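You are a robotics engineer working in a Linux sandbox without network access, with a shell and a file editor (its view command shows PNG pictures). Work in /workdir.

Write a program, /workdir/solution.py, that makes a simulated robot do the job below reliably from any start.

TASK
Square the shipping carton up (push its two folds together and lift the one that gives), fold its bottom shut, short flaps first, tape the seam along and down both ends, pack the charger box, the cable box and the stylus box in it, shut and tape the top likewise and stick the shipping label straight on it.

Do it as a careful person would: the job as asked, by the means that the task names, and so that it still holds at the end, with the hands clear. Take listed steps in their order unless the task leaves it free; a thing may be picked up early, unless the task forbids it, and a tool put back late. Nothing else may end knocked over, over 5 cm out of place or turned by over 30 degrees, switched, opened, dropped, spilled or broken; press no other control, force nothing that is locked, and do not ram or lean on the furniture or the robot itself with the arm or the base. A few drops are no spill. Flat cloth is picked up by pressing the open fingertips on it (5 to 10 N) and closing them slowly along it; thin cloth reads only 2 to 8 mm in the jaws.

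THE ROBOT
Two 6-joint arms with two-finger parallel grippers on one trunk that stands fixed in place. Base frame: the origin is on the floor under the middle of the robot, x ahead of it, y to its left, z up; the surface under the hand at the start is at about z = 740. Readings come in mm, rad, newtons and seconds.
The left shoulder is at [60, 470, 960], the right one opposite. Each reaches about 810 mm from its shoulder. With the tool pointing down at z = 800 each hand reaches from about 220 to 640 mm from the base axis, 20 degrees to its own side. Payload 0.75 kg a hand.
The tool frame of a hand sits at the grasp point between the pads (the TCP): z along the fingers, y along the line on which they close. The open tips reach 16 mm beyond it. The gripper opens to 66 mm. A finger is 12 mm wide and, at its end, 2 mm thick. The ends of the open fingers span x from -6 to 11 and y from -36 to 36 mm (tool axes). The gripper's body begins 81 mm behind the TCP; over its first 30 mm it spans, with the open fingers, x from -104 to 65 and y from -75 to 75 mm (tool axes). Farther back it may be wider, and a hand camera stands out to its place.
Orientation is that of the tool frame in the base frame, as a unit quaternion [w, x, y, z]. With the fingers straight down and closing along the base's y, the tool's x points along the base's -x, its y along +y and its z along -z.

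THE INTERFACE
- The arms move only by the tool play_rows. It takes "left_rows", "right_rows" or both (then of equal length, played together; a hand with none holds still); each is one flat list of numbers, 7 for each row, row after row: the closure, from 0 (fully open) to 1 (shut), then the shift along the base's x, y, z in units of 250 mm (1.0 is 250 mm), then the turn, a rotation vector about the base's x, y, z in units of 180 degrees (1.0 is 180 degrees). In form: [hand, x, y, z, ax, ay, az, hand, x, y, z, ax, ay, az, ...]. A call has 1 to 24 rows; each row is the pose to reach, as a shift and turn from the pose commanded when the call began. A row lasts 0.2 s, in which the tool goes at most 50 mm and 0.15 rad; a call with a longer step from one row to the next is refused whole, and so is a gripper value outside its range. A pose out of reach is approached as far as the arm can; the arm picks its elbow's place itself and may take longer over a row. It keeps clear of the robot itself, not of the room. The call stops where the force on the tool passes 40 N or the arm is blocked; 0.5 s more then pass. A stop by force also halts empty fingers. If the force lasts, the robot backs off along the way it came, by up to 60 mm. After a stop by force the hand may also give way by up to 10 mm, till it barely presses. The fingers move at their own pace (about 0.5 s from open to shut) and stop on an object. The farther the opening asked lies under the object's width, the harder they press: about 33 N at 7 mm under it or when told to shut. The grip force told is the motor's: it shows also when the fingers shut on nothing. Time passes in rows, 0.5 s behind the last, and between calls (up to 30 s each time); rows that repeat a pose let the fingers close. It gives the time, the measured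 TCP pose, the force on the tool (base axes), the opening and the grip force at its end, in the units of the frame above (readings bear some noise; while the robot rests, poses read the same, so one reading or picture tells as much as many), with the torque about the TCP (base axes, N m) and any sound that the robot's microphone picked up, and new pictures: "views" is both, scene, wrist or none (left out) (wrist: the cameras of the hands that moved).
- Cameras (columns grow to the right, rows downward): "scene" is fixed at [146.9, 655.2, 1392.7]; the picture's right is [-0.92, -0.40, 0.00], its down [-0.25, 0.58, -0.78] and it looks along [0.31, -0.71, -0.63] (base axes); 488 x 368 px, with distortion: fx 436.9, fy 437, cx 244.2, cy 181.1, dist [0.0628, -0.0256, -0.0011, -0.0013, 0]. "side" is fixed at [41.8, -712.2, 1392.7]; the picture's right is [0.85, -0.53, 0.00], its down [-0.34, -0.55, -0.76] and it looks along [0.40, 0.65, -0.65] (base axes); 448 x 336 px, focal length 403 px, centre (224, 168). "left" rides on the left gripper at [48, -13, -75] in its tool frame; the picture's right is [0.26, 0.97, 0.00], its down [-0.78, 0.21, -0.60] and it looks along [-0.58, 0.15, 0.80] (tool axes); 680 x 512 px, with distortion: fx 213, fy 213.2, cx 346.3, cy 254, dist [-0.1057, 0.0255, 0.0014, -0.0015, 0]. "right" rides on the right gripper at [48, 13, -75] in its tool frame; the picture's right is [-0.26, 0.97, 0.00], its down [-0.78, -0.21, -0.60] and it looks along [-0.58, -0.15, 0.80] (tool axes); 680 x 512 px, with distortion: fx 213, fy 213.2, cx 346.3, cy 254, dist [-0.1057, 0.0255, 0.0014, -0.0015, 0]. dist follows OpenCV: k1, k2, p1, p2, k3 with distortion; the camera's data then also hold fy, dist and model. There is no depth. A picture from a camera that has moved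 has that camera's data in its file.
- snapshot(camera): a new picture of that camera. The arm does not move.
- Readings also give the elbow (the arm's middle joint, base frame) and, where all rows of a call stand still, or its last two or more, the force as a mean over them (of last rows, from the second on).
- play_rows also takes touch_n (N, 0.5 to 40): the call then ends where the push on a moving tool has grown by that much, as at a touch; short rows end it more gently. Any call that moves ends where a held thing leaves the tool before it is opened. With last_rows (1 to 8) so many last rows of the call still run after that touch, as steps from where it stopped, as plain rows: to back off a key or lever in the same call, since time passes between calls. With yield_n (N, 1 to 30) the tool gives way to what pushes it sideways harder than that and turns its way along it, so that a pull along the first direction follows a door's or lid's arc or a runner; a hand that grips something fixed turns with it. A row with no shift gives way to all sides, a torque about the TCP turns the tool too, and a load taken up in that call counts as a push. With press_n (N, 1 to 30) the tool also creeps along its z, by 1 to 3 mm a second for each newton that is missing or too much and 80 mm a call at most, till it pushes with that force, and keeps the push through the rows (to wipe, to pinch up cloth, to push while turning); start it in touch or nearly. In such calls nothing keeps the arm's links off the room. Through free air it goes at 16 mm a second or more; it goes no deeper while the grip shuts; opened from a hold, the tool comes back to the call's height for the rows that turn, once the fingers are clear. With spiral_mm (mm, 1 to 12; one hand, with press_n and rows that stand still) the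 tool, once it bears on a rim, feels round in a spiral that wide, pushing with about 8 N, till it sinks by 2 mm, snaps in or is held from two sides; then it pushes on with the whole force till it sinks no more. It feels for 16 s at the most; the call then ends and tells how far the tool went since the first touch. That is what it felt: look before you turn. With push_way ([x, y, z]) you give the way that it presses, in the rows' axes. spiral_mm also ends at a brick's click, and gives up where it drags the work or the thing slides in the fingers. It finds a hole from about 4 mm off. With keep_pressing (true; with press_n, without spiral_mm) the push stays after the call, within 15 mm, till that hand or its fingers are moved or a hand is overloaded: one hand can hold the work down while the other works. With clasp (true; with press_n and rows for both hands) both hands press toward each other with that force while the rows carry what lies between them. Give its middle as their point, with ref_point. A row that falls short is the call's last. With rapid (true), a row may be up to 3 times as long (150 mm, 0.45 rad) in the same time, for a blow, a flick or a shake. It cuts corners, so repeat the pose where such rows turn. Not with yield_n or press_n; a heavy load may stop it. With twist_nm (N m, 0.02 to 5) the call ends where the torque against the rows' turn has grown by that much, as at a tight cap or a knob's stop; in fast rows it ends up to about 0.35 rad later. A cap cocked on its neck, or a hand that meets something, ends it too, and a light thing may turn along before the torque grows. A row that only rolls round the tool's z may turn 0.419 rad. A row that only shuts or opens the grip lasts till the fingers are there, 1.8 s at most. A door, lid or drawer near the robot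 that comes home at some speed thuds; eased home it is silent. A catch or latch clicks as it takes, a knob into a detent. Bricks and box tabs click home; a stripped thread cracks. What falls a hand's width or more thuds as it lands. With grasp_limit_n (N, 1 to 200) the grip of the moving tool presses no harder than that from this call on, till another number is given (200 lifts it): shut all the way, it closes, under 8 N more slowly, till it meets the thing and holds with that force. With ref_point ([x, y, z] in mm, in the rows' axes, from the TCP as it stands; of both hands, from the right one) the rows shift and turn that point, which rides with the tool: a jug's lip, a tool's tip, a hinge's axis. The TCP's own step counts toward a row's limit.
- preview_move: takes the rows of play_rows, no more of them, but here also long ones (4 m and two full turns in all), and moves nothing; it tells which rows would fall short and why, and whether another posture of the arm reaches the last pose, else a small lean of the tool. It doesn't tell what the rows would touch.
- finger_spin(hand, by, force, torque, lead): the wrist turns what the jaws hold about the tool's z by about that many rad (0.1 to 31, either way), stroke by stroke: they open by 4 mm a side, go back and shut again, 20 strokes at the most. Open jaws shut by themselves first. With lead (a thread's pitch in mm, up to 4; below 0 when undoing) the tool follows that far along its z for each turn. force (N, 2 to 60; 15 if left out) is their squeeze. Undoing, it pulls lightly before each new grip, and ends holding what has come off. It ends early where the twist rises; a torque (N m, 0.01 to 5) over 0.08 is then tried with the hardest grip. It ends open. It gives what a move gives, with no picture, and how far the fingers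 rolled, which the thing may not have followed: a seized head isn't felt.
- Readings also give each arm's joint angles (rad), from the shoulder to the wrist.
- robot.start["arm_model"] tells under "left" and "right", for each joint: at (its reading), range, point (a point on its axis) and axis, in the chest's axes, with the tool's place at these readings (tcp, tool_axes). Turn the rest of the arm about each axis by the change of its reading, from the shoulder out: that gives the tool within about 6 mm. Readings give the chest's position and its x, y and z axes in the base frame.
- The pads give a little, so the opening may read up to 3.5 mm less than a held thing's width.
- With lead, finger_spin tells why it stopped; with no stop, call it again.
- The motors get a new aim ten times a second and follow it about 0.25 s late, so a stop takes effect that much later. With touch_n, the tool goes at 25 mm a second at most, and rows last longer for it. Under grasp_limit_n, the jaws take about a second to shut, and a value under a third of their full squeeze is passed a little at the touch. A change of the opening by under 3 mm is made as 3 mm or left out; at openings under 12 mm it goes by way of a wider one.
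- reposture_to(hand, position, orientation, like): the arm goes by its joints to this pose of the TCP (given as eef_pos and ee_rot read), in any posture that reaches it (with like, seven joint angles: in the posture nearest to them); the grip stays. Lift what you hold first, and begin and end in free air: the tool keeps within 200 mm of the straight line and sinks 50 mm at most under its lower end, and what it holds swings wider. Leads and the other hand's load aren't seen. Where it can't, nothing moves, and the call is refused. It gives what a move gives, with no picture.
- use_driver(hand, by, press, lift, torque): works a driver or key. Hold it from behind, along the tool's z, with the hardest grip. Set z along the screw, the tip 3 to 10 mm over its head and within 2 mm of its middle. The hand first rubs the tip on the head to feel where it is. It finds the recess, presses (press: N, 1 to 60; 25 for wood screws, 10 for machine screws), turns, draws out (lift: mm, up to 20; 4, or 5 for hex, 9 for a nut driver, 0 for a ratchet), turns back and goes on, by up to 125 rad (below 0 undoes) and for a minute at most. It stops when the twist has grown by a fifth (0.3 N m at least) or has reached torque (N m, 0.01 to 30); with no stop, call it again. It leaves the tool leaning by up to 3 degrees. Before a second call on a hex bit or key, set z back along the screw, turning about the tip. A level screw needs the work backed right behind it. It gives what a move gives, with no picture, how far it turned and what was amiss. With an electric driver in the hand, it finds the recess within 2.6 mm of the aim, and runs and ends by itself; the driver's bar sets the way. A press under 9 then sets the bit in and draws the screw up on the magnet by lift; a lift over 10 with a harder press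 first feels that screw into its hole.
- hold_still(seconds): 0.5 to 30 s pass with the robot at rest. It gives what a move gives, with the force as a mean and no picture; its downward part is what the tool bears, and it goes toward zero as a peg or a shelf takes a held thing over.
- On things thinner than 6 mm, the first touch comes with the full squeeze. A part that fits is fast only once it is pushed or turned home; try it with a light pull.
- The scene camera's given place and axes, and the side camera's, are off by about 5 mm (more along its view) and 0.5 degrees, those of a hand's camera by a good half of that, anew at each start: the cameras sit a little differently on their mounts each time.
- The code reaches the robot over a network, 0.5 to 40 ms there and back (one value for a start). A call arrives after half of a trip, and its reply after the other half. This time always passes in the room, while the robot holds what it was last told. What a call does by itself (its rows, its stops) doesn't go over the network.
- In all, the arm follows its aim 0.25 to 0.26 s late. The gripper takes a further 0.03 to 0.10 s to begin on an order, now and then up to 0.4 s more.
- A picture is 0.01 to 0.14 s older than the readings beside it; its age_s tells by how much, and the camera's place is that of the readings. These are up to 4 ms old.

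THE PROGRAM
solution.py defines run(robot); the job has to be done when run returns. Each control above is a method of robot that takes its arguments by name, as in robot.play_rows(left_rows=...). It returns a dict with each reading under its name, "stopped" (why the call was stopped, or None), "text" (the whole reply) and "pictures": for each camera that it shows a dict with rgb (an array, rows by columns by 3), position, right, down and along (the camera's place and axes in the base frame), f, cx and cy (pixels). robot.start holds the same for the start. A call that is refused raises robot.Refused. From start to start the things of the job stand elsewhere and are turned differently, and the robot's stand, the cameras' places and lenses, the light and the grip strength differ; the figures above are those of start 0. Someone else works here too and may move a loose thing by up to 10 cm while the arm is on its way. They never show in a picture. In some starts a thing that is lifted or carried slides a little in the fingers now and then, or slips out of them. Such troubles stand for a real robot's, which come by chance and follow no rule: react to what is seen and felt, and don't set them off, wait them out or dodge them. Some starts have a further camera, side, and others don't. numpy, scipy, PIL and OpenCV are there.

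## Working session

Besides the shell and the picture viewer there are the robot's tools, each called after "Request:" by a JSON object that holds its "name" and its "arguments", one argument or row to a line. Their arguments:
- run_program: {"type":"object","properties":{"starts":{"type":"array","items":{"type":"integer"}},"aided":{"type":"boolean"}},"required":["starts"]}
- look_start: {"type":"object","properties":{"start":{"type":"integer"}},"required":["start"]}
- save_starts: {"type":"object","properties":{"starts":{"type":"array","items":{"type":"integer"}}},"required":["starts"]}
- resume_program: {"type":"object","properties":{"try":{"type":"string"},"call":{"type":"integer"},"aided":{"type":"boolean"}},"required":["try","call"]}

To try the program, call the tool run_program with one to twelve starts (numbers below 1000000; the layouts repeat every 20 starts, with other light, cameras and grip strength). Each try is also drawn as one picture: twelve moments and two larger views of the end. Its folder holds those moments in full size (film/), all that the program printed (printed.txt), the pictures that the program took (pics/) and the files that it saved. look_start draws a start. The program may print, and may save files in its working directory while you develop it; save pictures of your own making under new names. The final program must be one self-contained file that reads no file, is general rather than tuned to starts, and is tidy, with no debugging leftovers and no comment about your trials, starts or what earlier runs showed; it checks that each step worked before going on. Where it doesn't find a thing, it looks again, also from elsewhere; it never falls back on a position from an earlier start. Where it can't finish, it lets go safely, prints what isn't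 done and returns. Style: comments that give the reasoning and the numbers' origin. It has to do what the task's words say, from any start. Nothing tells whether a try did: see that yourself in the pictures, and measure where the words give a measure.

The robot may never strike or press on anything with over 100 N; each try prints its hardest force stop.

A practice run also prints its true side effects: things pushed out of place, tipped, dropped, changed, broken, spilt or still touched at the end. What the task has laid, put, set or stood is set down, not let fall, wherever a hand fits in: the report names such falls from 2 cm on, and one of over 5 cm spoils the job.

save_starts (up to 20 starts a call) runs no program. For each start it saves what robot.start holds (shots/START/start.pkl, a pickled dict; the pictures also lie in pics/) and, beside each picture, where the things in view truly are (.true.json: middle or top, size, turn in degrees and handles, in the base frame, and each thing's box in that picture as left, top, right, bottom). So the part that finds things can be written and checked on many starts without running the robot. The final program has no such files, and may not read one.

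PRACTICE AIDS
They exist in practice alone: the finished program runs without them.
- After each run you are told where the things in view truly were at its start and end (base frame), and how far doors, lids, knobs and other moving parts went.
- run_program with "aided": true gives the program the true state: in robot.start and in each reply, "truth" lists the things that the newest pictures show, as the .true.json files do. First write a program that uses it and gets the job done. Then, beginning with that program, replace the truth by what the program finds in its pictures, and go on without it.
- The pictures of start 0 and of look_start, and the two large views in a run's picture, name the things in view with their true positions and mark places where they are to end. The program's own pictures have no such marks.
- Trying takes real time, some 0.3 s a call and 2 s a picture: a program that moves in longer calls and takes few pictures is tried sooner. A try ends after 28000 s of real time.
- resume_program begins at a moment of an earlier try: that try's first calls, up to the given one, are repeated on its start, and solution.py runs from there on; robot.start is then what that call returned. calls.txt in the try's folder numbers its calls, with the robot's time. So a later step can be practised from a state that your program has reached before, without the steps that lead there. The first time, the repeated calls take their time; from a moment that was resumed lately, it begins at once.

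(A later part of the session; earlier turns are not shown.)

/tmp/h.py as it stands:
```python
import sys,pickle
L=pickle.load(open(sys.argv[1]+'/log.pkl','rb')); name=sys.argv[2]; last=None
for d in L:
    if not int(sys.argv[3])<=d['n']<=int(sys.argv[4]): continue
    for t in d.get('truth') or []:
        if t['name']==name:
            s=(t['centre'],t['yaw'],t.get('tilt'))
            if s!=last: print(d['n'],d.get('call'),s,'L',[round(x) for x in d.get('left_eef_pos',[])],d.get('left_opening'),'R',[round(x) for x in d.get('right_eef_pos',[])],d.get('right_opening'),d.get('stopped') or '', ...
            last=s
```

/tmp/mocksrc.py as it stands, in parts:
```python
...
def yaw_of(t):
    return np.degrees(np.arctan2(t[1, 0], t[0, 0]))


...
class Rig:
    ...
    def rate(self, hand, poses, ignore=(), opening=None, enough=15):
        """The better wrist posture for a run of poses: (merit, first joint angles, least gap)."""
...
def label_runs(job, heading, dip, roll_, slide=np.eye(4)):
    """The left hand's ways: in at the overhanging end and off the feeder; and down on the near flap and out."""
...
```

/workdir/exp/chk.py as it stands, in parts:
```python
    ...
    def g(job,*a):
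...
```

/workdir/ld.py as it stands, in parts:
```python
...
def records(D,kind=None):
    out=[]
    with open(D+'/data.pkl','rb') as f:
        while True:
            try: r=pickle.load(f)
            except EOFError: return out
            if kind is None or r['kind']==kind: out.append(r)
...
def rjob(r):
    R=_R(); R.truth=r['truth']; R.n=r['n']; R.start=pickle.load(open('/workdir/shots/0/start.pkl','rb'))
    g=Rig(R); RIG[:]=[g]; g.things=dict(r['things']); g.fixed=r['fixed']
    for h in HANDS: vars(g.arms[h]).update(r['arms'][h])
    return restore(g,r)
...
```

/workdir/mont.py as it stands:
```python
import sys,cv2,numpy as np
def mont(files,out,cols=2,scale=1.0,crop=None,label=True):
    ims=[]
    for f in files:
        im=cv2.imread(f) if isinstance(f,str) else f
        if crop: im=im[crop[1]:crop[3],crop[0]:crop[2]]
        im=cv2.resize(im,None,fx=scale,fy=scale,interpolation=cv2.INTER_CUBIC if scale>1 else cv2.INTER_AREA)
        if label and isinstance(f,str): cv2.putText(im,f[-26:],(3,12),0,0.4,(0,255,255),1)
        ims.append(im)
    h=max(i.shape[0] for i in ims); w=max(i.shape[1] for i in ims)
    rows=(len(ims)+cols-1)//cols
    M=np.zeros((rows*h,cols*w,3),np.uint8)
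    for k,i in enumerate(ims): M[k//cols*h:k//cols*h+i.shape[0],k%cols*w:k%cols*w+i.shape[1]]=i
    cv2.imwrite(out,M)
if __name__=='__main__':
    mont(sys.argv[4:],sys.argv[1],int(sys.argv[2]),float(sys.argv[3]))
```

```bash
cd /workdir && grep -E "carry|STOP|nudge|approach" runs/100_start51/out.txt | head -8 | cut -c1-150; cat > /tmp/lw.py <<'E'
import sys; sys.path.insert(0,'/workdir')
from ld import *
np.set_printoptions(precision=2)
for s in (219,208,217):
    D='runs/110_start%d'%s
    r=records(D,'sight_label')[0]; job=rjob(r); g=job.rig; g.arms['left'].opening=20
    print(s,'carton',job.carton.frame[:2,3],round(yaw_of(job.carton.frame)),'label',job.label[:2,3],round(yaw_of(job.label)))
    for way in itertools.product((0,-15,15,-30),(20,30,42),(90,-90)):
        T,Ly=label_runs(job,*way)
        a=g.rate('left',T,('label','carton','flaps'),enough=6); a2=g.rate('left',T,('label',),enough=6); b=g.rate('left',Ly,('label','carton','flaps'),enough=6)
        if a[1] is None or b[1] is None: print('  ',way,'none',a[1] is None,b[1] is None); continue
        print('  ',way,'gaps %.0f withcarton %.0f lay %.0f'%(a[2],a2[2],b[2]),'score %.1f'%(a[0]+b[0]-.5*way[1]-.1*abs(way[0])-np.abs(a[1]-b[1]).sum()),a[1][3:],b[1][3:])
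E
python3 /tmp/lw.py
```

```text
   carry left charger box (0, -1) 0 merits 15 15 [340. 300.]
   carry right stylus box (-30, 1) 25 merits 10 9 [260.   0.]
   carry left stylus box (-20, 1) 0 merits -0 7 [400. 240.]
   approach right 0 of 1 gap 46 [ 0.9  0.6  1.5 -0.1  1.   1. ]
   approach right 0 of 4 gap 51 [ 0.5  0.1  2.3 -0.   0.7  2.1]
   approach left 11 of 16 gap 8 [ 1.2  0.8  1.3 -0.5  0.3  2.2]
   approach right 0 of 2 gap 50 [-0.4  0.2  2.2  0.5  1.  -0.7]
   approach right 3 of 8 gap 5 [ 2.   0.1  2.7 -1.2  1.4  1.4]
219 carton [ 419.19 -214.5 ] 9 label [517.9  112.85] 30
   (0, 20, 90) gaps 9 withcarton 9 lay 89 score 5.1 [-1.26  1.45  0.5 ] [-1.8  -0.4  -0.02]
   (0, 20, -90) gaps 9 withcarton 9 lay 92 score 1.3 [-1.26  1.45 -2.63] [ 1.32  0.37 -0.  ]
   (0, 30, 90) gaps 8 withcarton 8 lay 89 score 2.7 [-1.12  1.36  0.42] [-1.8  -0.4  -0.02]
   (0, 30, -90) gaps 8 withcarton 8 lay 92 score 1.7 [ 2.02 -1.39  0.44] [ 1.32  0.37 -0.  ]
   (0, 42, 90) gaps 6 withcarton 6 lay 89 score -2.3 [-0.93  1.27  0.3 ] [-1.8  -0.4  -0.02]
   (0, 42, -90) gaps 6 withcarton 6 lay 92 score -4.3 [ 2.21 -1.3   0.32] [ 1.32  0.37 -0.  ]
   (-15, 20, 90) gaps 9 withcarton 9 lay 90 score 0.8 [-1.46  1.2   0.65] [-1.92 -0.79  0.13]
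   (-15, 20, -90) gaps 9 withcarton 9 lay 84 score 0.3 [ 1.67 -1.24  0.67] [1.21 0.77 0.15]
   (-15, 30, 90) gaps 8 withcarton 8 lay 89 score -3.5 [-1.3   1.09  0.52] [-1.9  -0.79  0.11]
   (-15, 30, -90) gaps 8 withcarton 8 lay 84 score -4.6 [ 1.83 -1.12  0.53] [1.22 0.76 0.13]
   (-15, 42, 90) gaps 6 withcarton 6 lay 88 score -8.1 [-1.07  0.98  0.3 ] [-1.88 -0.76  0.08]
   (-15, 42, -90) gaps 6 withcarton 6 lay 86 score -9.9 [ 2.07 -1.02  0.31] [1.24 0.73 0.1 ]
   (15, 20, 90) none True True
   (15, 20, -90) none True True
   (15, 30, 90) none True True
   (15, 30, -90) none True True
   (15, 42, 90) none True True
   (15, 42, -90) none True True
   (-30, 20, 90) none False True
   (-30, 20, -90) none False True
   (-30, 30, 90) none False True
   (-30, 30, -90) none False True
   (-30, 42, 90) none False True
   (-30, 42, -90) none False True
208 carton [ 409.91 -208.75] 9 label [476.08  47.62] 20
   (0, 20, 90) gaps 9 withcarton -5 lay 80 score 5.6 [-1.28  1.44  0.6 ] [-1.67 -0.34 -0.04]
   (0, 20, -90) gaps 9 withcarton 9 lay 74 score 0.9 [-1.28  1.44 -2.53] [ 1.46  0.36 -0.02]
   (0, 30, 90) gaps 8 withcarton 8 lay 80 score 3.2 [-1.13  1.35  0.52] [-1.67 -0.34 -0.04]
   (0, 30, -90) gaps 8 withcarton 8 lay 74 score 1.4 [ 2.01 -1.33  0.53] [ 1.46  0.36 -0.02]
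   (0, 42, 90) gaps 6 withcarton 6 lay 80 score -1.9 [-0.94  1.26  0.39] [-1.67 -0.34 -0.04]
   (0, 42, -90) gaps 6 withcarton 6 lay 74 score -4.8 [ 2.2  -1.24  0.4 ] [ 1.46  0.36 -0.02]
   (-15, 20, 90) gaps 9 withcarton 9 lay 60 score 4.7 [-1.49  1.19  0.76] [-1.83 -0.72  0.13]
   (-15, 20, -90) gaps 9 withcarton 9 lay 56 score 4.6 [ 1.64 -1.18  0.78] [1.3  0.74 0.15]
   (-15, 30, 90) gaps 8 withcarton 8 lay 60 score 0.1 [-1.33  1.08  0.62] [-1.82 -0.71  0.11]
   (-15, 30, -90) gaps 8 withcarton 8 lay 56 score -0.7 [ 1.81 -1.06  0.63] [1.31 0.74 0.13]
   (-15, 42, 90) gaps 6 withcarton 6 lay 61 score -5.3 [-1.08  0.98  0.39] [-1.79 -0.69  0.09]
   (-15, 42, -90) gaps 6 withcarton 6 lay 57 score -6.9 [ 2.05 -0.96  0.4 ] [1.33 0.71 0.1 ]
   (15, 20, 90) none True True
   (15, 20, -90) none True True
   (15, 30, 90) none True True
   (15, 30, -90) none True True
   (15, 42, 90) none True True
   (15, 42, -90) none True True
   (-30, 20, 90) none False True
   (-30, 20, -90) none False True
   (-30, 30, 90) none False True
   (-30, 30, -90) none False True
   (-30, 42, 90) none False True
   (-30, 42, -90) none False True
217 carton [ 388.11 -209.66] 11 label [583.49  -6.39] 0
   (0, 20, 90) gaps 9 withcarton -15 lay 65 score 5.7 [-1.54  1.    0.5 ] [-1.55 -0.28 -0.14]
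   (0, 20, -90) gaps 9 withcarton 9 lay 92 score 1.6 [-1.55  1.   -2.62] [ 1.57  0.31 -0.12]
   (0, 30, 90) gaps 8 withcarton 4 lay 65 score 2.3 [-1.29  0.93  0.29] [-1.55 -0.28 -0.14]
   (0, 30, -90) gaps 8 withcarton 8 lay 92 score -0.6 [ 1.84 -0.9   0.3 ] [ 1.57  0.31 -0.12]
   (0, 42, 90) gaps 6 withcarton 6 lay 65 score -3.5 [-0.96  0.92 -0.03] [-1.55 -0.28 -0.14]
   (0, 42, -90) gaps 6 withcarton 6 lay 92 score -7.2 [ 2.18 -0.88 -0.02] [ 1.57  0.31 -0.12]
   (-15, 20, 90) gaps 9 withcarton 7 lay 90 score 3.6 [ 1.22 -0.75 -2.38] [-1.75 -0.65  0.04]
   (-15, 20, -90) gaps 9 withcarton 9 lay 88 score 4.3 [-1.94  0.77 -2.36] [1.38 0.69 0.06]
   (-15, 30, 90) gaps 8 withcarton 8 lay 89 score 2.0 [-1.6   0.64  0.45] [-1.73 -0.65  0.02]
   (-15, 30, -90) gaps 8 withcarton 8 lay 87 score 1.1 [ 1.53 -0.61  0.47] [1.4  0.68 0.04]
   (-15, 42, 90) gaps 6 withcarton 6 lay 87 score -3.3 [-1.06  0.6  -0.09] [-1.71 -0.62 -0.  ]
   (-15, 42, -90) gaps 6 withcarton 6 lay 87 score -5.7 [ 2.07 -0.57 -0.08] [1.42 0.66 0.01]
   (15, 20, 90) none True False
   (15, 20, -90) none True False
   (15, 30, 90) none True False
   (15, 30, -90) none True False
   (15, 42, 90) none True True
   (15, 42, -90) none True True
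   (-30, 20, 90) none False True
   (-30, 20, -90) none False True
   (-30, 30, 90) none False True
   (-30, 30, -90) none False True
   (-30, 42, 90) gaps 6 withcarton 6 lay 77 score -11.6 [-1.1   0.31 -0.25] [-1.75 -0.95  0.08]
   (-30, 42, -90) gaps 6 withcarton 6 lay 75 score -15.0 [ 2.03 -0.28 -0.25] [1.38 0.98 0.11]
```

```bash
cd /workdir && wc -l src/*.py && cat src/85_label.py
```

```text
   171 src/10_geom.py
   339 src/20_motion.py
   215 src/30_view.py
   139 src/40_calibrate.py
    79 src/45_carton.py
   229 src/50_see.py
    76 src/55_see_carton.py
    46 src/56_see_held.py
   170 src/58_sight.py
   208 src/60_boxes.py
   459 src/70_form.py
   283 src/80_tape.py
   109 src/85_label.py
   200 src/90_run.py
  2723 total


# ------------------------------------------------------------------ the label
# Its frame: origin in its middle, x along its length from the end that overhangs the feeder.

LABEL = (114.0, 76.0)
PINCH = 15 - LABEL[0] / 2
LABEL_PLACE = -34           # on the near flap, as the leaflet shows it, and 5 mm inside the carton's edge
# The pinch's way down: mm along the seam and over the top, and degrees steeper. Hanging, the label's far end
# is 75 mm ahead of the fingers and 60 mm below; lying, it is 99 mm ahead.
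LAYING = ((20, 100, 0), (20, 75, 0), (22, 55, 0), (30, 40, 0), (38, 25, 2), (42, 14, 6))


def over_carton(job, y, z):
    return job.carton.frame @ shift(LABEL_PLACE, y, TOP + z) @ turn(EZ, -90)


def label_runs(job, heading, dip, roll_, slide=np.eye(4)):
    """The left hand's ways: in at the overhanging end and off the feeder; and down on the near flap and out."""
    hand = tipped((0, 0, 0), heading, dip, roll_, (2, 0, 14))
    back = unit(hand[:3, 2] * (1, 1, 0))
    taking = [job.label @ pose(p) @ hand for p in (PINCH * EX - 35 * back, PINCH * EX, (PINCH - 25, 0, 35), (PINCH - 25, 0, 130))]
    # Pads that come from aside twist the label, which would land on one corner and askew; so they are levelled across it.
    pitched = turn(EY, 20 - dip) @ hand
    level = turn(EX, np.degrees(np.arctan(pitched[1, 1] / pitched[2, 1]))) @ pitched
    laying = [over_carton(job, y, z) @ inv(slide) @ turn(EY, steeper) @ level for y, z, steeper in LAYING]
    return taking, laying + [moved(laying[-1], job.carton.frame[:3, :3] @ d) for d in ((0, 58, 0), (0, 78, 56))]


def label_way(job):
    """The pinch (heading, dip, roll) that suits both ends, and the joint angles at which each of them begins.
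    The flatter the fingers, the less they bend the label; near the robot's platform they have to be steep."""
    best = (-np.inf, None)
    for way in itertools.product((0, -15, 15, -30), (20, 30, 42, 54), (90, -90)):
        rated = [job.rig.rate("left", run, ("label", "carton", "flaps"), enough=6) for run in label_runs(job, *way)]
        if min(room for _, _, room in rated) > -3:
            (merit, take, _), (merit_, lay, _) = rated
            best = max(best, (merit + merit_ - 0.5 * way[1] - 0.1 * abs(way[0]) - np.abs(take - lay).sum(), (way, take, lay)),
                       key=lambda b: b[0])
    if best[1] is None:
        raise Failed("the left hand does not get at the label")
    return best[1]


def fetch_label(job):
    """Pinch the overhanging end, draw the label off and bring it over the carton; gives the pinch."""
    rig, left = job.rig, job.rig.arms["left"]
    park(rig, "right")
    rig.grip({"left": 20}, grasp_limit_n=FIRM)
    for least in (0.7, 0.6, 0.45, 0.3):
        sight_label(job)
        way, take, lay = label_way(job); print('   label way', way)
        rig.travel("left", take)
        rig.settle("left")
        if sight_label_end(job, least):
            break
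    else:
        raise Failed("the label does not lie still")
    taking, _ = label_runs(job, *way)
    for step in taking[:2]:
        rig.move({"left": step}, 40)
        rig.settle("left")
    rig.grip({"left": 0})
    rig.move({"left": taking[2:]}, 60)
    del rig.things["label"]
    left.load = np.c_[at(inv(taking[1]) @ job.label, [(PINCH + 45, 0, -30)]), 55]
    rig.travel("left", lay)
    rig.settle("left")
    left.load = NO_LOAD
    return way


def press_on(job, points):
    """The right hand's open fingertips press on these points of the carton's top, and stay on the last one.
    An overlap of 5 mm makes about 15 N."""
    rig = job.rig
    runs = [[job.carton.frame @ tipped((x, y, TOP + z), 90, dip, roll_) for x, y in points for z in (30, -5, 30)][:-1]
            for dip in (60, 70) for roll_ in (0, 180)]
    rig.grip({"right": 44})
    rig.move({"right": runs[rig.approach("right", runs, ("carton", "flaps"))][1:]}, 60)


def lay_label(job):
    """Lay it along the near flap, the drooping end first. Its glue holds on to the lower finger,
    so the right hand pins it while that is drawn out."""
    rig, way = job.rig, fetch_label(job)
    _, laying = label_runs(job, *way, sight_held_label(job))
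    watch_label(job, 'held')
    rig.move({"left": laying[1]}, 40); watch_label(job, 'low')
    rig.settle("left"); watch_label(job, 'settled')
    rig.move({"left": laying[2:6]}, 40); watch_label(job, 'laid')
    press_on(job, [(LABEL_PLACE, -35)]); watch_label(job, 'pinned')
    rig.grip({"left": 8})
    rig.move({"left": laying[6:]}, 30); watch_label(job, 'off')
    park(rig, "left")
    lift_off(job, "right")


def stick_label(job):
    if (label := sight_stuck_label(job)) is None:
        lay_label(job)
        if (label := sight_stuck_label(job)) is None:
            raise Failed("the label is not on the carton")
    press_on(job, sorted(at(label, [(x, 0, 0) for x in (-45, -15, 15, 45)])[:, :2].tolist(), key=lambda p: p[1])); watch_label(job, 'pressed')
    lift_off(job, "right")
    label = sight_stuck_label(job)
    print('   label', None if label is None else (label[:2, 3], wrap(yaw_of(label), 90)))
    if label is None or abs(wrap(yaw_of(label), 90)) > 6:
        raise Failed("the label is not straight")
```

```bash
cd /workdir && cat src/20_motion.py
```

```text
# ----------------------------------------------------------------------- arms
# The readings come from the motors. What truly holds differs from them by a fixed offset in each
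# joint and a shift of the arm's foot, and the hand's camera sits a little off its place. All poses
# in the task's steps are true ones; Arm converts.

ROW_UNITS = vec(250, 250, 250, np.pi, np.pi, np.pi)
STICTION = vec(3, 10, 7.5, 4, 4, 3) / 1000       # rad that each joint trails its command, measured
SAG = vec(0, 67, 15, 85, 85, 0) / 1e6            # rad for each mm of lever, measured
NO_LOAD = np.zeros((0, 4))


class Arm:
    def __init__(self, hand):
        self.hand = hand
        self.error = np.zeros(15)     # joint offsets (6), shift of the foot (3), camera mount (6)
        self.friction = STICTION
        self.opening = 66.0
        self.load = NO_LOAD           # balls round what the hand holds, in the tool frame

    def read(self, reply):
        w, x, y, z = reply[self.hand + "_ee_rot"]
        self.reading = pose(reply[self.hand + "_eef_pos"], Rotation.from_quat([x, y, z, w]).as_matrix())
        self.joints = np.array(reply[self.hand + "_joint angles"])[[0, 1, 3, 4, 5, 6]]
        self.force = np.array(reply[self.hand + "_force"])
        self.width = reply[self.hand + "_opening"]

    def forget(self):
        """At the start and after a stop the rows count from the command that holds the arm where it is."""
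        self.q, self.way = self.joints, np.zeros(6)
        self.sent = self.command(self.q)

    def true(self, q, error=None):
        error = self.error if error is None else error
        return moved(forward(self.hand, q + error[:6]), error[6:9])

    @property
    def tool(self):
        """Where the tool truly is."""
        return self.true(self.joints) @ inv(forward(self.hand, self.joints)) @ self.reading

    @property
    def goal(self):
        """Where the tool was last told to be."""
        return self.true(self.q)

    def solve(self, tool, flip):
        return inverse(self.hand, moved(tool, -self.error[6:9]), flip) - self.error[:6]

    def trace(self, poses, q):
        """Joint angles along the poses, going on from q; angles run on past their limits."""
        path = []
        for tool in poses:
            both = [self.solve(tool, flip) for flip in (False, True)]
            both = [q + wrap(b - q, 2 * np.pi) for b in both]
            q = min(both, key=lambda b: np.abs(b - q).sum())
            path.append(q)

    def command(self, q, blocked=False, trim=0):
        """The pose to ask for so that the joints, which trail and sag, come to q; blocked ones do not turn."""
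        if not blocked:
            self.way = np.clip(self.way + (q - self.q) / 0.002, -1, 1)
        self.q = q
        # Sag and the shoulder's friction grow with the lever (mm) of the weight beyond each joint.
        tool, axes, points = chain(self.hand, q)
        middles = np.tile((points[3] + tool[:3, 3]) / 2, (6, 1))
        middles[1] = 0.35 * points[2] + 0.4 * points[3] + 0.25 * tool[:3, 3]
        lever = (np.cross(middles - points, -EZ) * axes).sum(1)
        self.friction = STICTION + vec(0, 23e-6, 0, 0, 0, 0) * np.abs(lever)
        return forward(self.hand, q + self.way * self.friction - SAG * lever + trim)

    def balls(self, q, opening=None):
        """Balls (x, y, z, radius) that cover the arm, its hand and its load."""
        half = (self.opening if opening is None else opening) / 2
        tool, _, points = chain(self.hand, q + self.error[:6])
        fingers = [(x, s * (half + y), z, r) for s in (-1, 1) for x, y, z, r in FINGER]
        local = np.vstack([fingers, BODY, (48, 13 * SIDE[self.hand], -80, 21), self.load])
        links = [points[3] + s * (points[2] - points[3]) for s in np.linspace(0, 1, 7)] + [(points[1] + points[2]) / 2]
        centres = np.vstack([at(tool, local[:, :3]), links]) + self.error[6:9]
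        return np.c_[centres, np.r_[local[:, 3], 40, 40, 42, 42, 42, 45, 55, 55]]


# The gripper as balls in the tool frame, from the task sheet and from the hands' views of each other.
FINGER = [(2, 1, 12, 4), (3, 3, 0, 7), (5, 7, -18, 12), (8, 12, -42, 20), (6, 14, -68, 22)]
BODY = [(-5, y, -100, 26) for y in (-56, -28, 0, 28, 56)] + [
    (-55, 0, -108, 28), (-82, 0, -108, 27), (0, 0, -135, 40), (0, 0, -170, 40)]


def block(frame, size, centre=(0, 0, 0)):
    """An obstacle: the inverse of its pose and half its size."""
    return inv(frame @ pose(centre)), np.asarray(size, float) / 2


def clearance(balls, blocks, others=None):
    """The least gap between the balls and the blocks or the other balls."""
    frames, halves = np.array([b[0] for b in blocks]), np.array([b[1] for b in blocks])
    out = np.abs(balls[:, :3] @ frames[:, :3, :3].transpose(0, 2, 1) + frames[:, None, :3, 3]) - halves[:, None]
    gaps = np.linalg.norm(np.maximum(out, 0), axis=2) + np.minimum(out.max(2), 0) - balls[:, 3]
    if others is None:
        return gaps.min()
    apart = np.linalg.norm(balls[:, None, :3] - others[:, :3], axis=2) - balls[:, 3:] - others[:, 3]
    return min(gaps.min(), apart.min())


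def slack(path):
    """How far the joints stay from their limits, in rad."""
    return min((path - LIMITS[:, 0]).min(), (LIMITS[:, 1] - path).min())


def densify(waypoints, mm, rad):
    """Straight lines through the waypoints ({hand: poses}) in steps that all hands take together."""
    lists = list(waypoints.values())
    out = [[] for _ in lists]
    for i in range(1, len(lists[0])):
        steps = int(max(max(np.divide(gap(w[i - 1], w[i]), (mm, rad))) for w in lists)) + 1
        for rows, w in zip(out, lists):
            rows += [blend(w[i - 1], w[i], (k + 1) / steps) for k in range(steps)]
    return dict(zip(waypoints, out))


def between(a, b, rad):
    steps = int(np.abs((b - a) * (2, 2, 1.5, 1, 1, 0.7)).max() / rad) + 1
    return [a + (b - a) * (k + 1) / steps for k in range(steps)]


def find_way(start, goal, free):
    """Joint waypoints from start to goal by two random trees that grow together (RRT-Connect)."""
    def open_line(a, b):
        return all(free(q) for q in between(a, b, 0.05))

    if open_line(start, goal):
        return [start, goal]
    random = np.random.default_rng(0)
    trees = [[[start]], [[goal]]]
    for round_ in range(1500):
        spread = vec(0.4, 0.5, 0.5, 0.6, 0.6, 0.6) * (0.5 + round_ / 150)
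        target = start + (goal - start) * random.uniform(-0.1, 1.1) + random.normal(size=6) * spread
        target = np.clip(target, LIMITS[:, 0] + 0.1, LIMITS[:, 1] - 0.1)
        ends = []
        for tree in trees[::1 if round_ % 2 else -1]:
            branch = min(tree, key=lambda b: np.abs(b[-1] - target).sum())
            reached = list(itertools.takewhile(free, between(branch[-1], target, 0.05)))
            if not reached:
                break
            tree.append(branch + [reached[-1]])
            ends.append(reached[-1])
            target = reached[-1]
        if len(ends) == 2 and np.allclose(*ends):
            way = trees[0][-1] + trees[1][-1][-2::-1]
            way = [start] + [q for a, b in zip(way, way[1:]) for q in between(a, b, 0.3)]
            short = [0]
            while short[-1] < len(way) - 1:
                short.append(next((k for k in range(len(way) - 1, short[-1] + 1, -1)
                                   if open_line(way[short[-1]], way[k])), short[-1] + 1))
            return [way[k] for k in short]
    raise Failed("no free way for the arm")


class Rig:
    """Both arms, and the things that they have to keep clear of."""

    def __init__(self, robot):
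        self.robot = robot
        self.arms = {hand: Arm(hand) for hand in HANDS}
        self.fixed = {name: View(picture).camera for name, picture in robot.start["pictures"].items() if name not in HANDS}
        self.take(robot.start)
        for arm in self.arms.values():
            arm.forget()
        # The robot's platform has its top at z = 833 and its front at x = 175; commands lead the hand by up to 9 mm.
        self.things = {"table": [block(shift(400, 0, TABLE - 100), (3000, 3000, 200))],
                       "robot": [block(shift(0, 0, 815), (368, 1240, 40))]
                       + [block(pose(shoulder(h)), (190, 190, 200), (0, 0, -60)) for h in HANDS]}

    def take(self, reply):
        self.reply = reply
        for arm in self.arms.values():
            arm.read(reply)

    def other(self, hand):
        return self.arms[HANDS[hand == "left"]]

    def blocks(self, ignore=()):
        return [b for name, group in self.things.items() if name not in ignore for b in group]

    def room(self, hand, q, ignore=(), opening=None):
        """The gap between this arm at q and all else."""
        arm, other = self.arms[hand], self.other(hand)
        room = clearance(arm.balls(q, opening)[:-2], self.blocks(ignore), None if "arm" in ignore else other.balls(other.q))
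        if room < 30:
            # The robot keeps clear of its own body by its readings, errors and all.
            as_read = arm.balls(q - arm.error[:6], opening)[:-2] - np.r_[arm.error[6:9], 0]
            room = min(room, clearance(as_read, self.things["robot"]))
        return room

    def play(self, paths, rest=0, blocked=False, **options):
        """Run joint paths of equal length. False if the robot stopped on the way."""
        return self.send({hand: [self.arms[hand].command(q, blocked) for q in paths[hand]] for hand in paths}, rest, **options)

    def send(self, commands, rest=0, **options):
        arms = [self.arms[hand] for hand in commands]
        rows = densify({arm.hand: [arm.sent] + commands[arm.hand] for arm in arms}, 48, 0.145)
        rows = {hand: poses + poses[-1:] * rest for hand, poses in rows.items()}
        for first in range(0, len(rows[arms[0].hand]), 24):
            part = {a.hand + "_rows": [float(x) for t in rows[a.hand][first:first + 24]
                                       for x in (1 - a.opening / 66, *offset(a.sent, t) / ROW_UNITS)] for a in arms}
            self.take(self.robot.play_rows(**part, **options))
            if self.reply["stopped"]:
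                for arm in self.arms.values():
                    arm.forget()
                return False
            if "out of reach" in self.reply["text"]:
                # The call has ended at a pose that is not told; a move to where it is makes it known.
                for arm in arms:
                    arm.forget()
                    with contextlib.suppress(self.robot.Refused):
                        self.reposture(arm.hand, arm.joints)
                return False
            for arm in arms:
                arm.sent = rows[arm.hand][first:first + 24][-1]
        return True

    def line(self, waypoints, speed=100, rest=0, **options):
        """Straight lines through true poses ({hand: pose or poses}), at about this speed in mm/s."""
        waypoints = {hand: [self.arms[hand].goal] + list(np.reshape(w, (-1, 4, 4))) for hand, w in waypoints.items()}
        paths = {hand: self.arms[hand].trace(poses, self.arms[hand].q)
                 for hand, poses in densify(waypoints, speed / 5, min(speed / 1200, 0.12)).items()}
        if min(slack(path) for path in paths.values()) < -0.01:
            raise Failed("a move lies out of the arm's reach")
        while not self.play(paths, rest, **options):
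            # Card that comes free from between open jaws stops a call too, but is no loss: the line goes on from there.
            hand = next((h for h in paths if "(%s hand): the held thing left" % h in str(self.reply["stopped"])), None)
            if not hand or self.arms[hand].opening == 0 or len(paths[hand]) == 1:
                return False
            done = min(np.abs(paths[hand] - self.arms[hand].joints).sum(1).argmin() + 1, len(paths[hand]) - 1)
            paths = {h: path[done:] for h, path in paths.items()}
        return True

    def settle(self, *hands, within=1.5, tries=3):
        """Take out what the joints still lack; only for hands that touch nothing."""
        for _ in range(tries):
            commands = {}
            for arm in (a for a in map(self.arms.get, hands) if gap(a.tool, a.goal)[0] > within):
                # Friction swallows small reversals, so a joint that went too far backs off and comes the same way again.
                q, lack = arm.q, arm.q - arm.trace([arm.tool], arm.q)[0]
                again = (np.abs(lack) > 0.001) & (lack * arm.way < np.abs(lack))
                back = arm.command(q - np.where(arm.way < 0, -0.005, 0.005) * again, trim=lack)
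                commands[arm.hand] = [back] * 3 + [arm.command(q, trim=lack)]
            if not commands or not self.send(commands):
                return
            # Rows are relative, so counting from the plain command keeps the correction for later moves.
            for arm in map(self.arms.get, commands):
                arm.sent = arm.command(arm.q)

    def insist(self, *hands):
        """Ask once more for what soft joints under load have not given."""
        arms = [self.arms[hand] for hand in hands]
        self.move({a.hand: moved(a.goal, np.clip(a.goal[:3, 3] - a.tool[:3, 3], -18, 18)) for a in arms}, 60)

    def grip(self, openings, rest=0, **options):
        for hand, opening in openings.items():
            self.arms[hand].opening = opening
        return self.play({hand: [self.arms[hand].q] for hand in openings}, rest, **options)

    def rate(self, hand, poses, ignore=(), opening=None, enough=15):
        """The better wrist posture for a run of poses: (merit, first joint angles, least gap)."""
        arm = self.arms[hand]
        poses = [poses[0]] + densify({hand: poses}, 25, 0.15)[hand]
        best = (-np.inf, None, -np.inf)
        for flip in (False, True):
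            path = arm.trace(poses, arm.solve(poses[0], flip))
            spare = slack(path)
            if spare < 0.03 or np.abs(path[:, 4]).min() < 0.12:
                continue
            gap_ = min(self.room(hand, q, ignore, opening) for q in path)
            # A straight wrist swings round fast, so it costs merit, as do joints near their ends.
            swing = np.abs(np.diff(path[:, 3])).max(initial=0)
            merit = (min(gap_, enough) + 30 * min(spare, 0.25) - 60 * max(swing - 0.25, 0)
                     - 0.5 * np.abs(path[0] - arm.q).sum() - 2 * max(np.abs(path[:, 3]).max() - 1.6, 0))
            best = max(best, (merit, path[0], gap_), key=lambda b: b[0])
        return best

    def best(self, hand, runs, ignore=(), opening=None, enough=15):
        """Of several runs of poses the best one's number, its first joint angles and its least gap."""
        rated = [self.rate(hand, run, ignore, opening, enough) for run in runs]
        k = max(range(len(runs)), key=lambda k: rated[k][0])
        return k, rated[k][1], rated[k][2]

    def approach(self, hand, runs, ignore=(), least=0, opening=None):
        """Go to where the best of the runs begins; gives its number."""
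        k, q, gap_ = self.best(hand, runs, ignore, opening)
        print("   approach", hand, k, "of", len(runs), "gap %.0f" % gap_, q)
        if gap_ < least:
            raise Failed("the %s hand has no room" % hand)
        self.travel(hand, q)
        self.settle(hand)
        return k

    def move(self, waypoints, speed=100, rest=0, **options):
        """A line that nothing should stop."""
        if not self.line(waypoints, speed, rest, **options):
            raise Failed("a move was stopped (%s)" % (self.reply["stopped"] or "out of reach"))

    def travel(self, hand, goal, ignore=(), margin=30):
        """Go to joint angles, or to a pose, round all that is known to stand in the way."""
        arm = self.arms[hand]
        if np.ndim(goal) == 2:
            goal = self.rate(hand, [goal], ignore)[1]
            if goal is None:
                raise Failed("a place lies out of the arm's reach")
        if np.abs(goal - arm.q).max() < 0.01:
            return
        ends = [(arm.true(q), self.room(hand, q, ignore)) for q in (arm.q, goal)]

        def free(q):
            # The margin narrows toward an end that is itself close to something.
            tool = arm.true(q)
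            need = min(margin, *(gap_ - 2 + 0.15 * gap(tool, end)[0] for end, gap_ in ends))
            return self.room(hand, q, ignore) >= need

        way = find_way(arm.q, goal, free)
        path = [q for a, b in zip(way, way[1:]) for q in between(a, b, 0.11)]
        # Poses do not tell the wrist which way to bend on from straight; there it goes by its joints.
        straight = ndimage.binary_dilation([abs(q[4]) < 0.15 for q in path])
        for by_joints, run in itertools.groupby(zip(straight, path), key=lambda s: s[0]):
            run = [q for _, q in run]
            if not (all(self.reposture(hand, q) for q in run[::-6][::-1]) if by_joints else self.play({hand: run})):
                raise Failed("the %s arm did not get through" % hand)

    def reposture(self, hand, q):
        arm, tool = self.arms[hand], forward(hand, q)
        x, y, z, w = Rotation.from_matrix(tool[:3, :3]).as_quat()
        self.take(self.robot.reposture_to(hand=hand, position=tool[:3, 3].tolist(), orientation=[w, x, y, z],
                                          like=np.insert(q, 2, 0).tolist()))
        for stopped in self.arms.values() if self.reply["stopped"] else [arm]:
            stopped.forget()
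        arm.sent = arm.reading
        return not self.reply["stopped"]
```

```bash
cd /workdir && cat src/90_run.py; cat go; cat /tmp/lw.py
```

```text
# -------------------------------------------------------------- the whole job

BOXES = {"stylus box": (160, 32, 22), "cable box": (96, 45, 24), "charger box": (80, 52, 36)}   # in packing order


class Box:
    def __init__(self, name):
        self.name, self.size, self.frame, self.packed = name, BOXES[name], None, False

    def balls(self, frame):
        length, width, _ = self.size
        return np.c_[at(frame, np.outer(np.linspace(width - length, length - width, 5) / 2, EX)), np.full(5, width / 2)]


class Job:
    """What is known of the things on the table; it keeps the arms' obstacles in step."""

    def __init__(self, rig):
        self.rig = rig
        self.boxes = {name: Box(name) for name in BOXES}
        self.label = None
        self.carton = None          # till the flat carton is opened
        self.doubts = []            # how else the carton may stand, till it is seen again
        self.mishap = False

    def set_site(self, inset):
        """The site is where both hands reach the standing carton best, but at least this far in from the table's edge."""
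        self.site = flat_pose(max(385, self.front + inset), -212, 10)

    def put(self, box, frame):
        box.frame = frame
        self.rig.things[box.name] = [block(frame, box.size)]

    def put_inside(self, box):
        box.packed = True
        self.rig.things.pop(box.name, None)

    def put_gun(self, frame):
        self.gun = frame
        roll_ = [block(frame @ shift(38, 10, 0) @ turn(EZ, yaw), (106, 44, 58)) for yaw in (0, 45, 90, 135)]
        self.rig.things["gun"] = roll_ + [block(frame, (130, 45, 58), (90, -37, 0)), block(frame, (200, 24, 34), (-53, -17.5, 0))]

    def put_label(self, frame):
        self.label = frame
        # Its glue takes hold of anything that brushes it, so it gets a margin, and nothing may pass under its free end.
        self.rig.things["label"] = [block(frame, (LABEL[0] + 14, LABEL[1] + 14, 82), (0, 0, -34))]
        self.rig.things["feeder"] = [block(frame, (118, 120, 75), (26, 0, -37.5))]

    def put_leaflet(self, frame):
        self.rig.things["leaflet"] = [block(frame @ shift(0, s * 48, 133) @ turn(EX, s * 20), (420, 4, 282)) for s in (-1, 1)]

    def lay_flat(self, frame):
        self.flat = frame
        self.rig.things.update({"carton": [block(frame, (254, 370, 24))], "flaps": [], "worked flaps": []})

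    def set_carton(self, carton, worked=()):
        self.carton = carton
        blocks = carton.blocks()
        self.rig.things["carton"] = blocks[:4] + blocks[8:]
        self.rig.things["flaps"] = [blocks[4 + k] for k in range(4) if k not in worked]
        self.rig.things["worked flaps"] = [blocks[4 + k] for k in worked]

    def expect(self, carton):
        self.doubts.append(self.carton)
        self.set_carton(carton)


def lying_room(job, flat):
    """The least gap that the flat carton has here. Its near flaps may overhang the table, but not its walls."""
    corners = at(flat, [(x, y, 10) for x in (-117, 0, 117) for y in (-175, -60, 60, 175)])
    return min(clearance(np.c_[corners, np.full(12, 10)], job.rig.blocks(("carton", "table", *BOXES))),
               corners[:, 0].min() - job.front + 55)


def squaring_room(job, flat, least):
    """The least gap that the hands and the carton have while it is squared here and stood up at the site.
    The search ends at the first gap that is no more than the least one of interest."""
    rig, skip = job.rig, ("carton", "table", "arm", *BOXES)
    swing = at(flat, [(x, y, z) for x in (-117, 117) for y in (-35, 100, 185, 280) for z in (60, 110, 150)])
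    room = min(lying_room(job, flat), clearance(np.c_[swing, np.full(len(swing), 10)], rig.blocks(skip)))
    for hand, runs, opening in (("left", pin_runs, 0), ("right", scoop_runs, 66),
                                ("right", lambda f: lift_runs(lying(f).frame, job.site, -8), 24)):
        room = min(room, rig.best(hand, runs(flat), skip, opening)[2]) if room > least else room
    return room


def plan(job):
    """Choose the place where the carton is squared: the nearest one that has room even if the carton misses it
    by 6 mm and 2 degrees, else the roomiest. The carton has to lie about straight, since a stretched arm is too soft."""
    job.set_site(110)
    if abs(yaw_of(job.flat)) < 13 and (room := squaring_room(job, job.flat, 2)) > 2:
        return room, job.flat
    places = [flat_pose(x, y, yaw) for x in range(300, 460, 10) for y in range(-390, -150, 20)
              for yaw in (-10, 0, 10, np.clip(yaw_of(job.flat), -10, 10))]
    best = (-25, None)
    for place in sorted(places, key=lambda f: np.dot(gap(f, job.flat), (1, 150))):
        room = np.inf
        for miss in ((-6, 0, 2), (6, 0, -2), (6, 0, 2), (-6, 0, -2)):
            room = min(room, squaring_room(job, place @ flat_pose(*miss, 0), best[0])) if room > best[0] else room
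        best = max(best, (room, place), key=lambda b: b[0])
        if best[0] > 2:
            break
    if best[1] is None:
        raise Failed("no room to square the carton")
    return best


def make_room(job):
    room, place = plan(job)
    print('site', job.site[:2, 3], 'flat', job.flat[:2, 3], yaw_of(job.flat), 'place', place[:2, 3], yaw_of(place), room)
    clear_away(job, zones(place, job.site) + zones(job.flat, job.site)[:1])
    need = np.clip(room, -1, 2) - 1
    for attempt in range(10):
        sight_flat(job); print('   flat', job.flat[:2, 3], round(yaw_of(job.flat), 1))
        if squaring_room(job, job.flat, need) > need and (abs(yaw_of(job.flat)) < 14 or attempt > 4):
            return clear_away(job, zones(job.flat, job.site))
        if not (gap(job.flat, place)[1] > 0.04 and swivel(job, place)):
            drag(job, place)
    raise Failed("the flat carton did not come to its place")


def square(job):
    """The carton's walls spring back, so they have to rest at 70 degrees at least."""
    for _ in range(4):
        angle = 90 + job.carton.skew if job.carton else 0
        if angle > 70:
            return
        if job.carton:
            flat = job.carton.frame @ inv(lying(np.eye(4), angle).frame)
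            job.flat = flat_pose(*flat[:2, 3], yaw_of(flat))
        if angle < 12:
            job.carton = None
            job.lay_flat(job.flat)
            make_room(job)
        else:
            clear_away(job, zones(job.flat, job.site))
        open_up(job, angle if job.carton else 2)
        sight_carton(job)
    raise Failed("the carton does not stay open")


def back_off(job):
    """After a mishap the gun goes back to its place, and the hands let go and draw back the way they point."""
    rig = job.rig
    for hand, arm in reversed(rig.arms.items()):
        with contextlib.suppress(Failed, rig.robot.Refused):
            if len(arm.load) == len(GUN_BALLS) and arm.width > 12:
                rig.line({hand: moved(arm.goal, vec(0, -40, max(TABLE + 420 - arm.goal[2, 3], 0)))})
                return_gun(job)
        with contextlib.suppress(Failed, rig.robot.Refused):
            arm.load = NO_LOAD
            rig.grip({hand: min(arm.width + 14, 66)}, grasp_limit_n=FIRM)
            if arm.goal[2, 3] < TABLE + 280:
                rig.line({hand: arm.goal @ shift(0, 0, -55)})
                rig.line({hand: moved(arm.goal, 50 * EZ)})
    for doubt in job.doubts:
        rig.things["carton"] += doubt.blocks()
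    for hand in HANDS:
        with contextlib.suppress(Failed, rig.robot.Refused):
            park(rig, hand)
    if job.carton and "gun" not in rig.things:
        with contextlib.suppress(Failed, rig.robot.Refused):
            seek_gun(job)


def finish(job):
    for hand in HANDS:
        park(job.rig, hand)


STEPS = [("finding the things", survey), ("squaring the carton", square), ("standing it up", stand_up),
         ("folding the bottom shut", fold_shut), ("taping the bottom", tape), ("turning it over", turn_over),
         ("opening the top", splay), ("packing", pack), ("folding the top shut", fold_shut), ("taping the top", tape),
         ("labelling", stick_label), ("clearing the hands", finish)]


def work_at(job, name, step, attempts=7):
    """Each step goes on from what the cameras show, so after a mishap it is simply begun again."""
    for attempt in range(attempts):
        job.mishap = attempt % 2 == 1
        try:
            if attempt and job.carton:
                sight_carton(job)
            step(job)
            return True
        except Exception as trouble:
            print("Trouble with %s: %s." % (name, trouble))
            back_off(job)
    return False


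def run(robot):
    job = Job(Rig(robot))
    for k, step in enumerate(STEPS):
        if not work_at(job, *step):
            print("Not done: " + ", ".join(name for name, _ in STEPS[k:-1]) + ".")
            return
    print("The carton is packed, taped and labelled.")
#!/bin/bash
# go LAST [state.pkl] : build the pipeline (steps < LAST) with the logging harness (real perception)
cd /workdir
{ cat src/*.py exp/h.py exp/go.py exp/chk.py $MORE; echo "LAST=$1"; python3 -c "
import sys
print('STATE=',repr(open(sys.argv[1],'rb').read()) if len(sys.argv)>1 else None)" $2; } > solution.py
python3 -m py_compile solution.py && rm -rf __pycache__
import sys; sys.path.insert(0,'/workdir')
from ld import *
np.set_printoptions(precision=2)
for s in (219,208,217):
    D='runs/110_start%d'%s
    r=records(D,'sight_label')[0]; job=rjob(r); g=job.rig; g.arms['left'].opening=20
    print(s,'carton',job.carton.frame[:2,3],round(yaw_of(job.carton.frame)),'label',job.label[:2,3],round(yaw_of(job.label)))
    for way in itertools.product((0,-15,15,-30),(20,30,42),(90,-90)):
        T,Ly=label_runs(job,*way)
        a=g.rate('left',T,('label','carton','flaps'),enough=6); a2=g.rate('left',T,('label',),enough=6); b=g.rate('left',Ly,('label','carton','flaps'),enough=6)
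        if a[1] is None or b[1] is None: print('  ',way,'none',a[1] is None,b[1] is None); continue
        print('  ',way,'gaps %.0f withcarton %.0f lay %.0f'%(a[2],a2[2],b[2]),'score %.1f'%(a[0]+b[0]-.5*way[1]-.1*abs(way[0])-np.abs(a[1]-b[1]).sum()),a[1][3:],b[1][3:])
```

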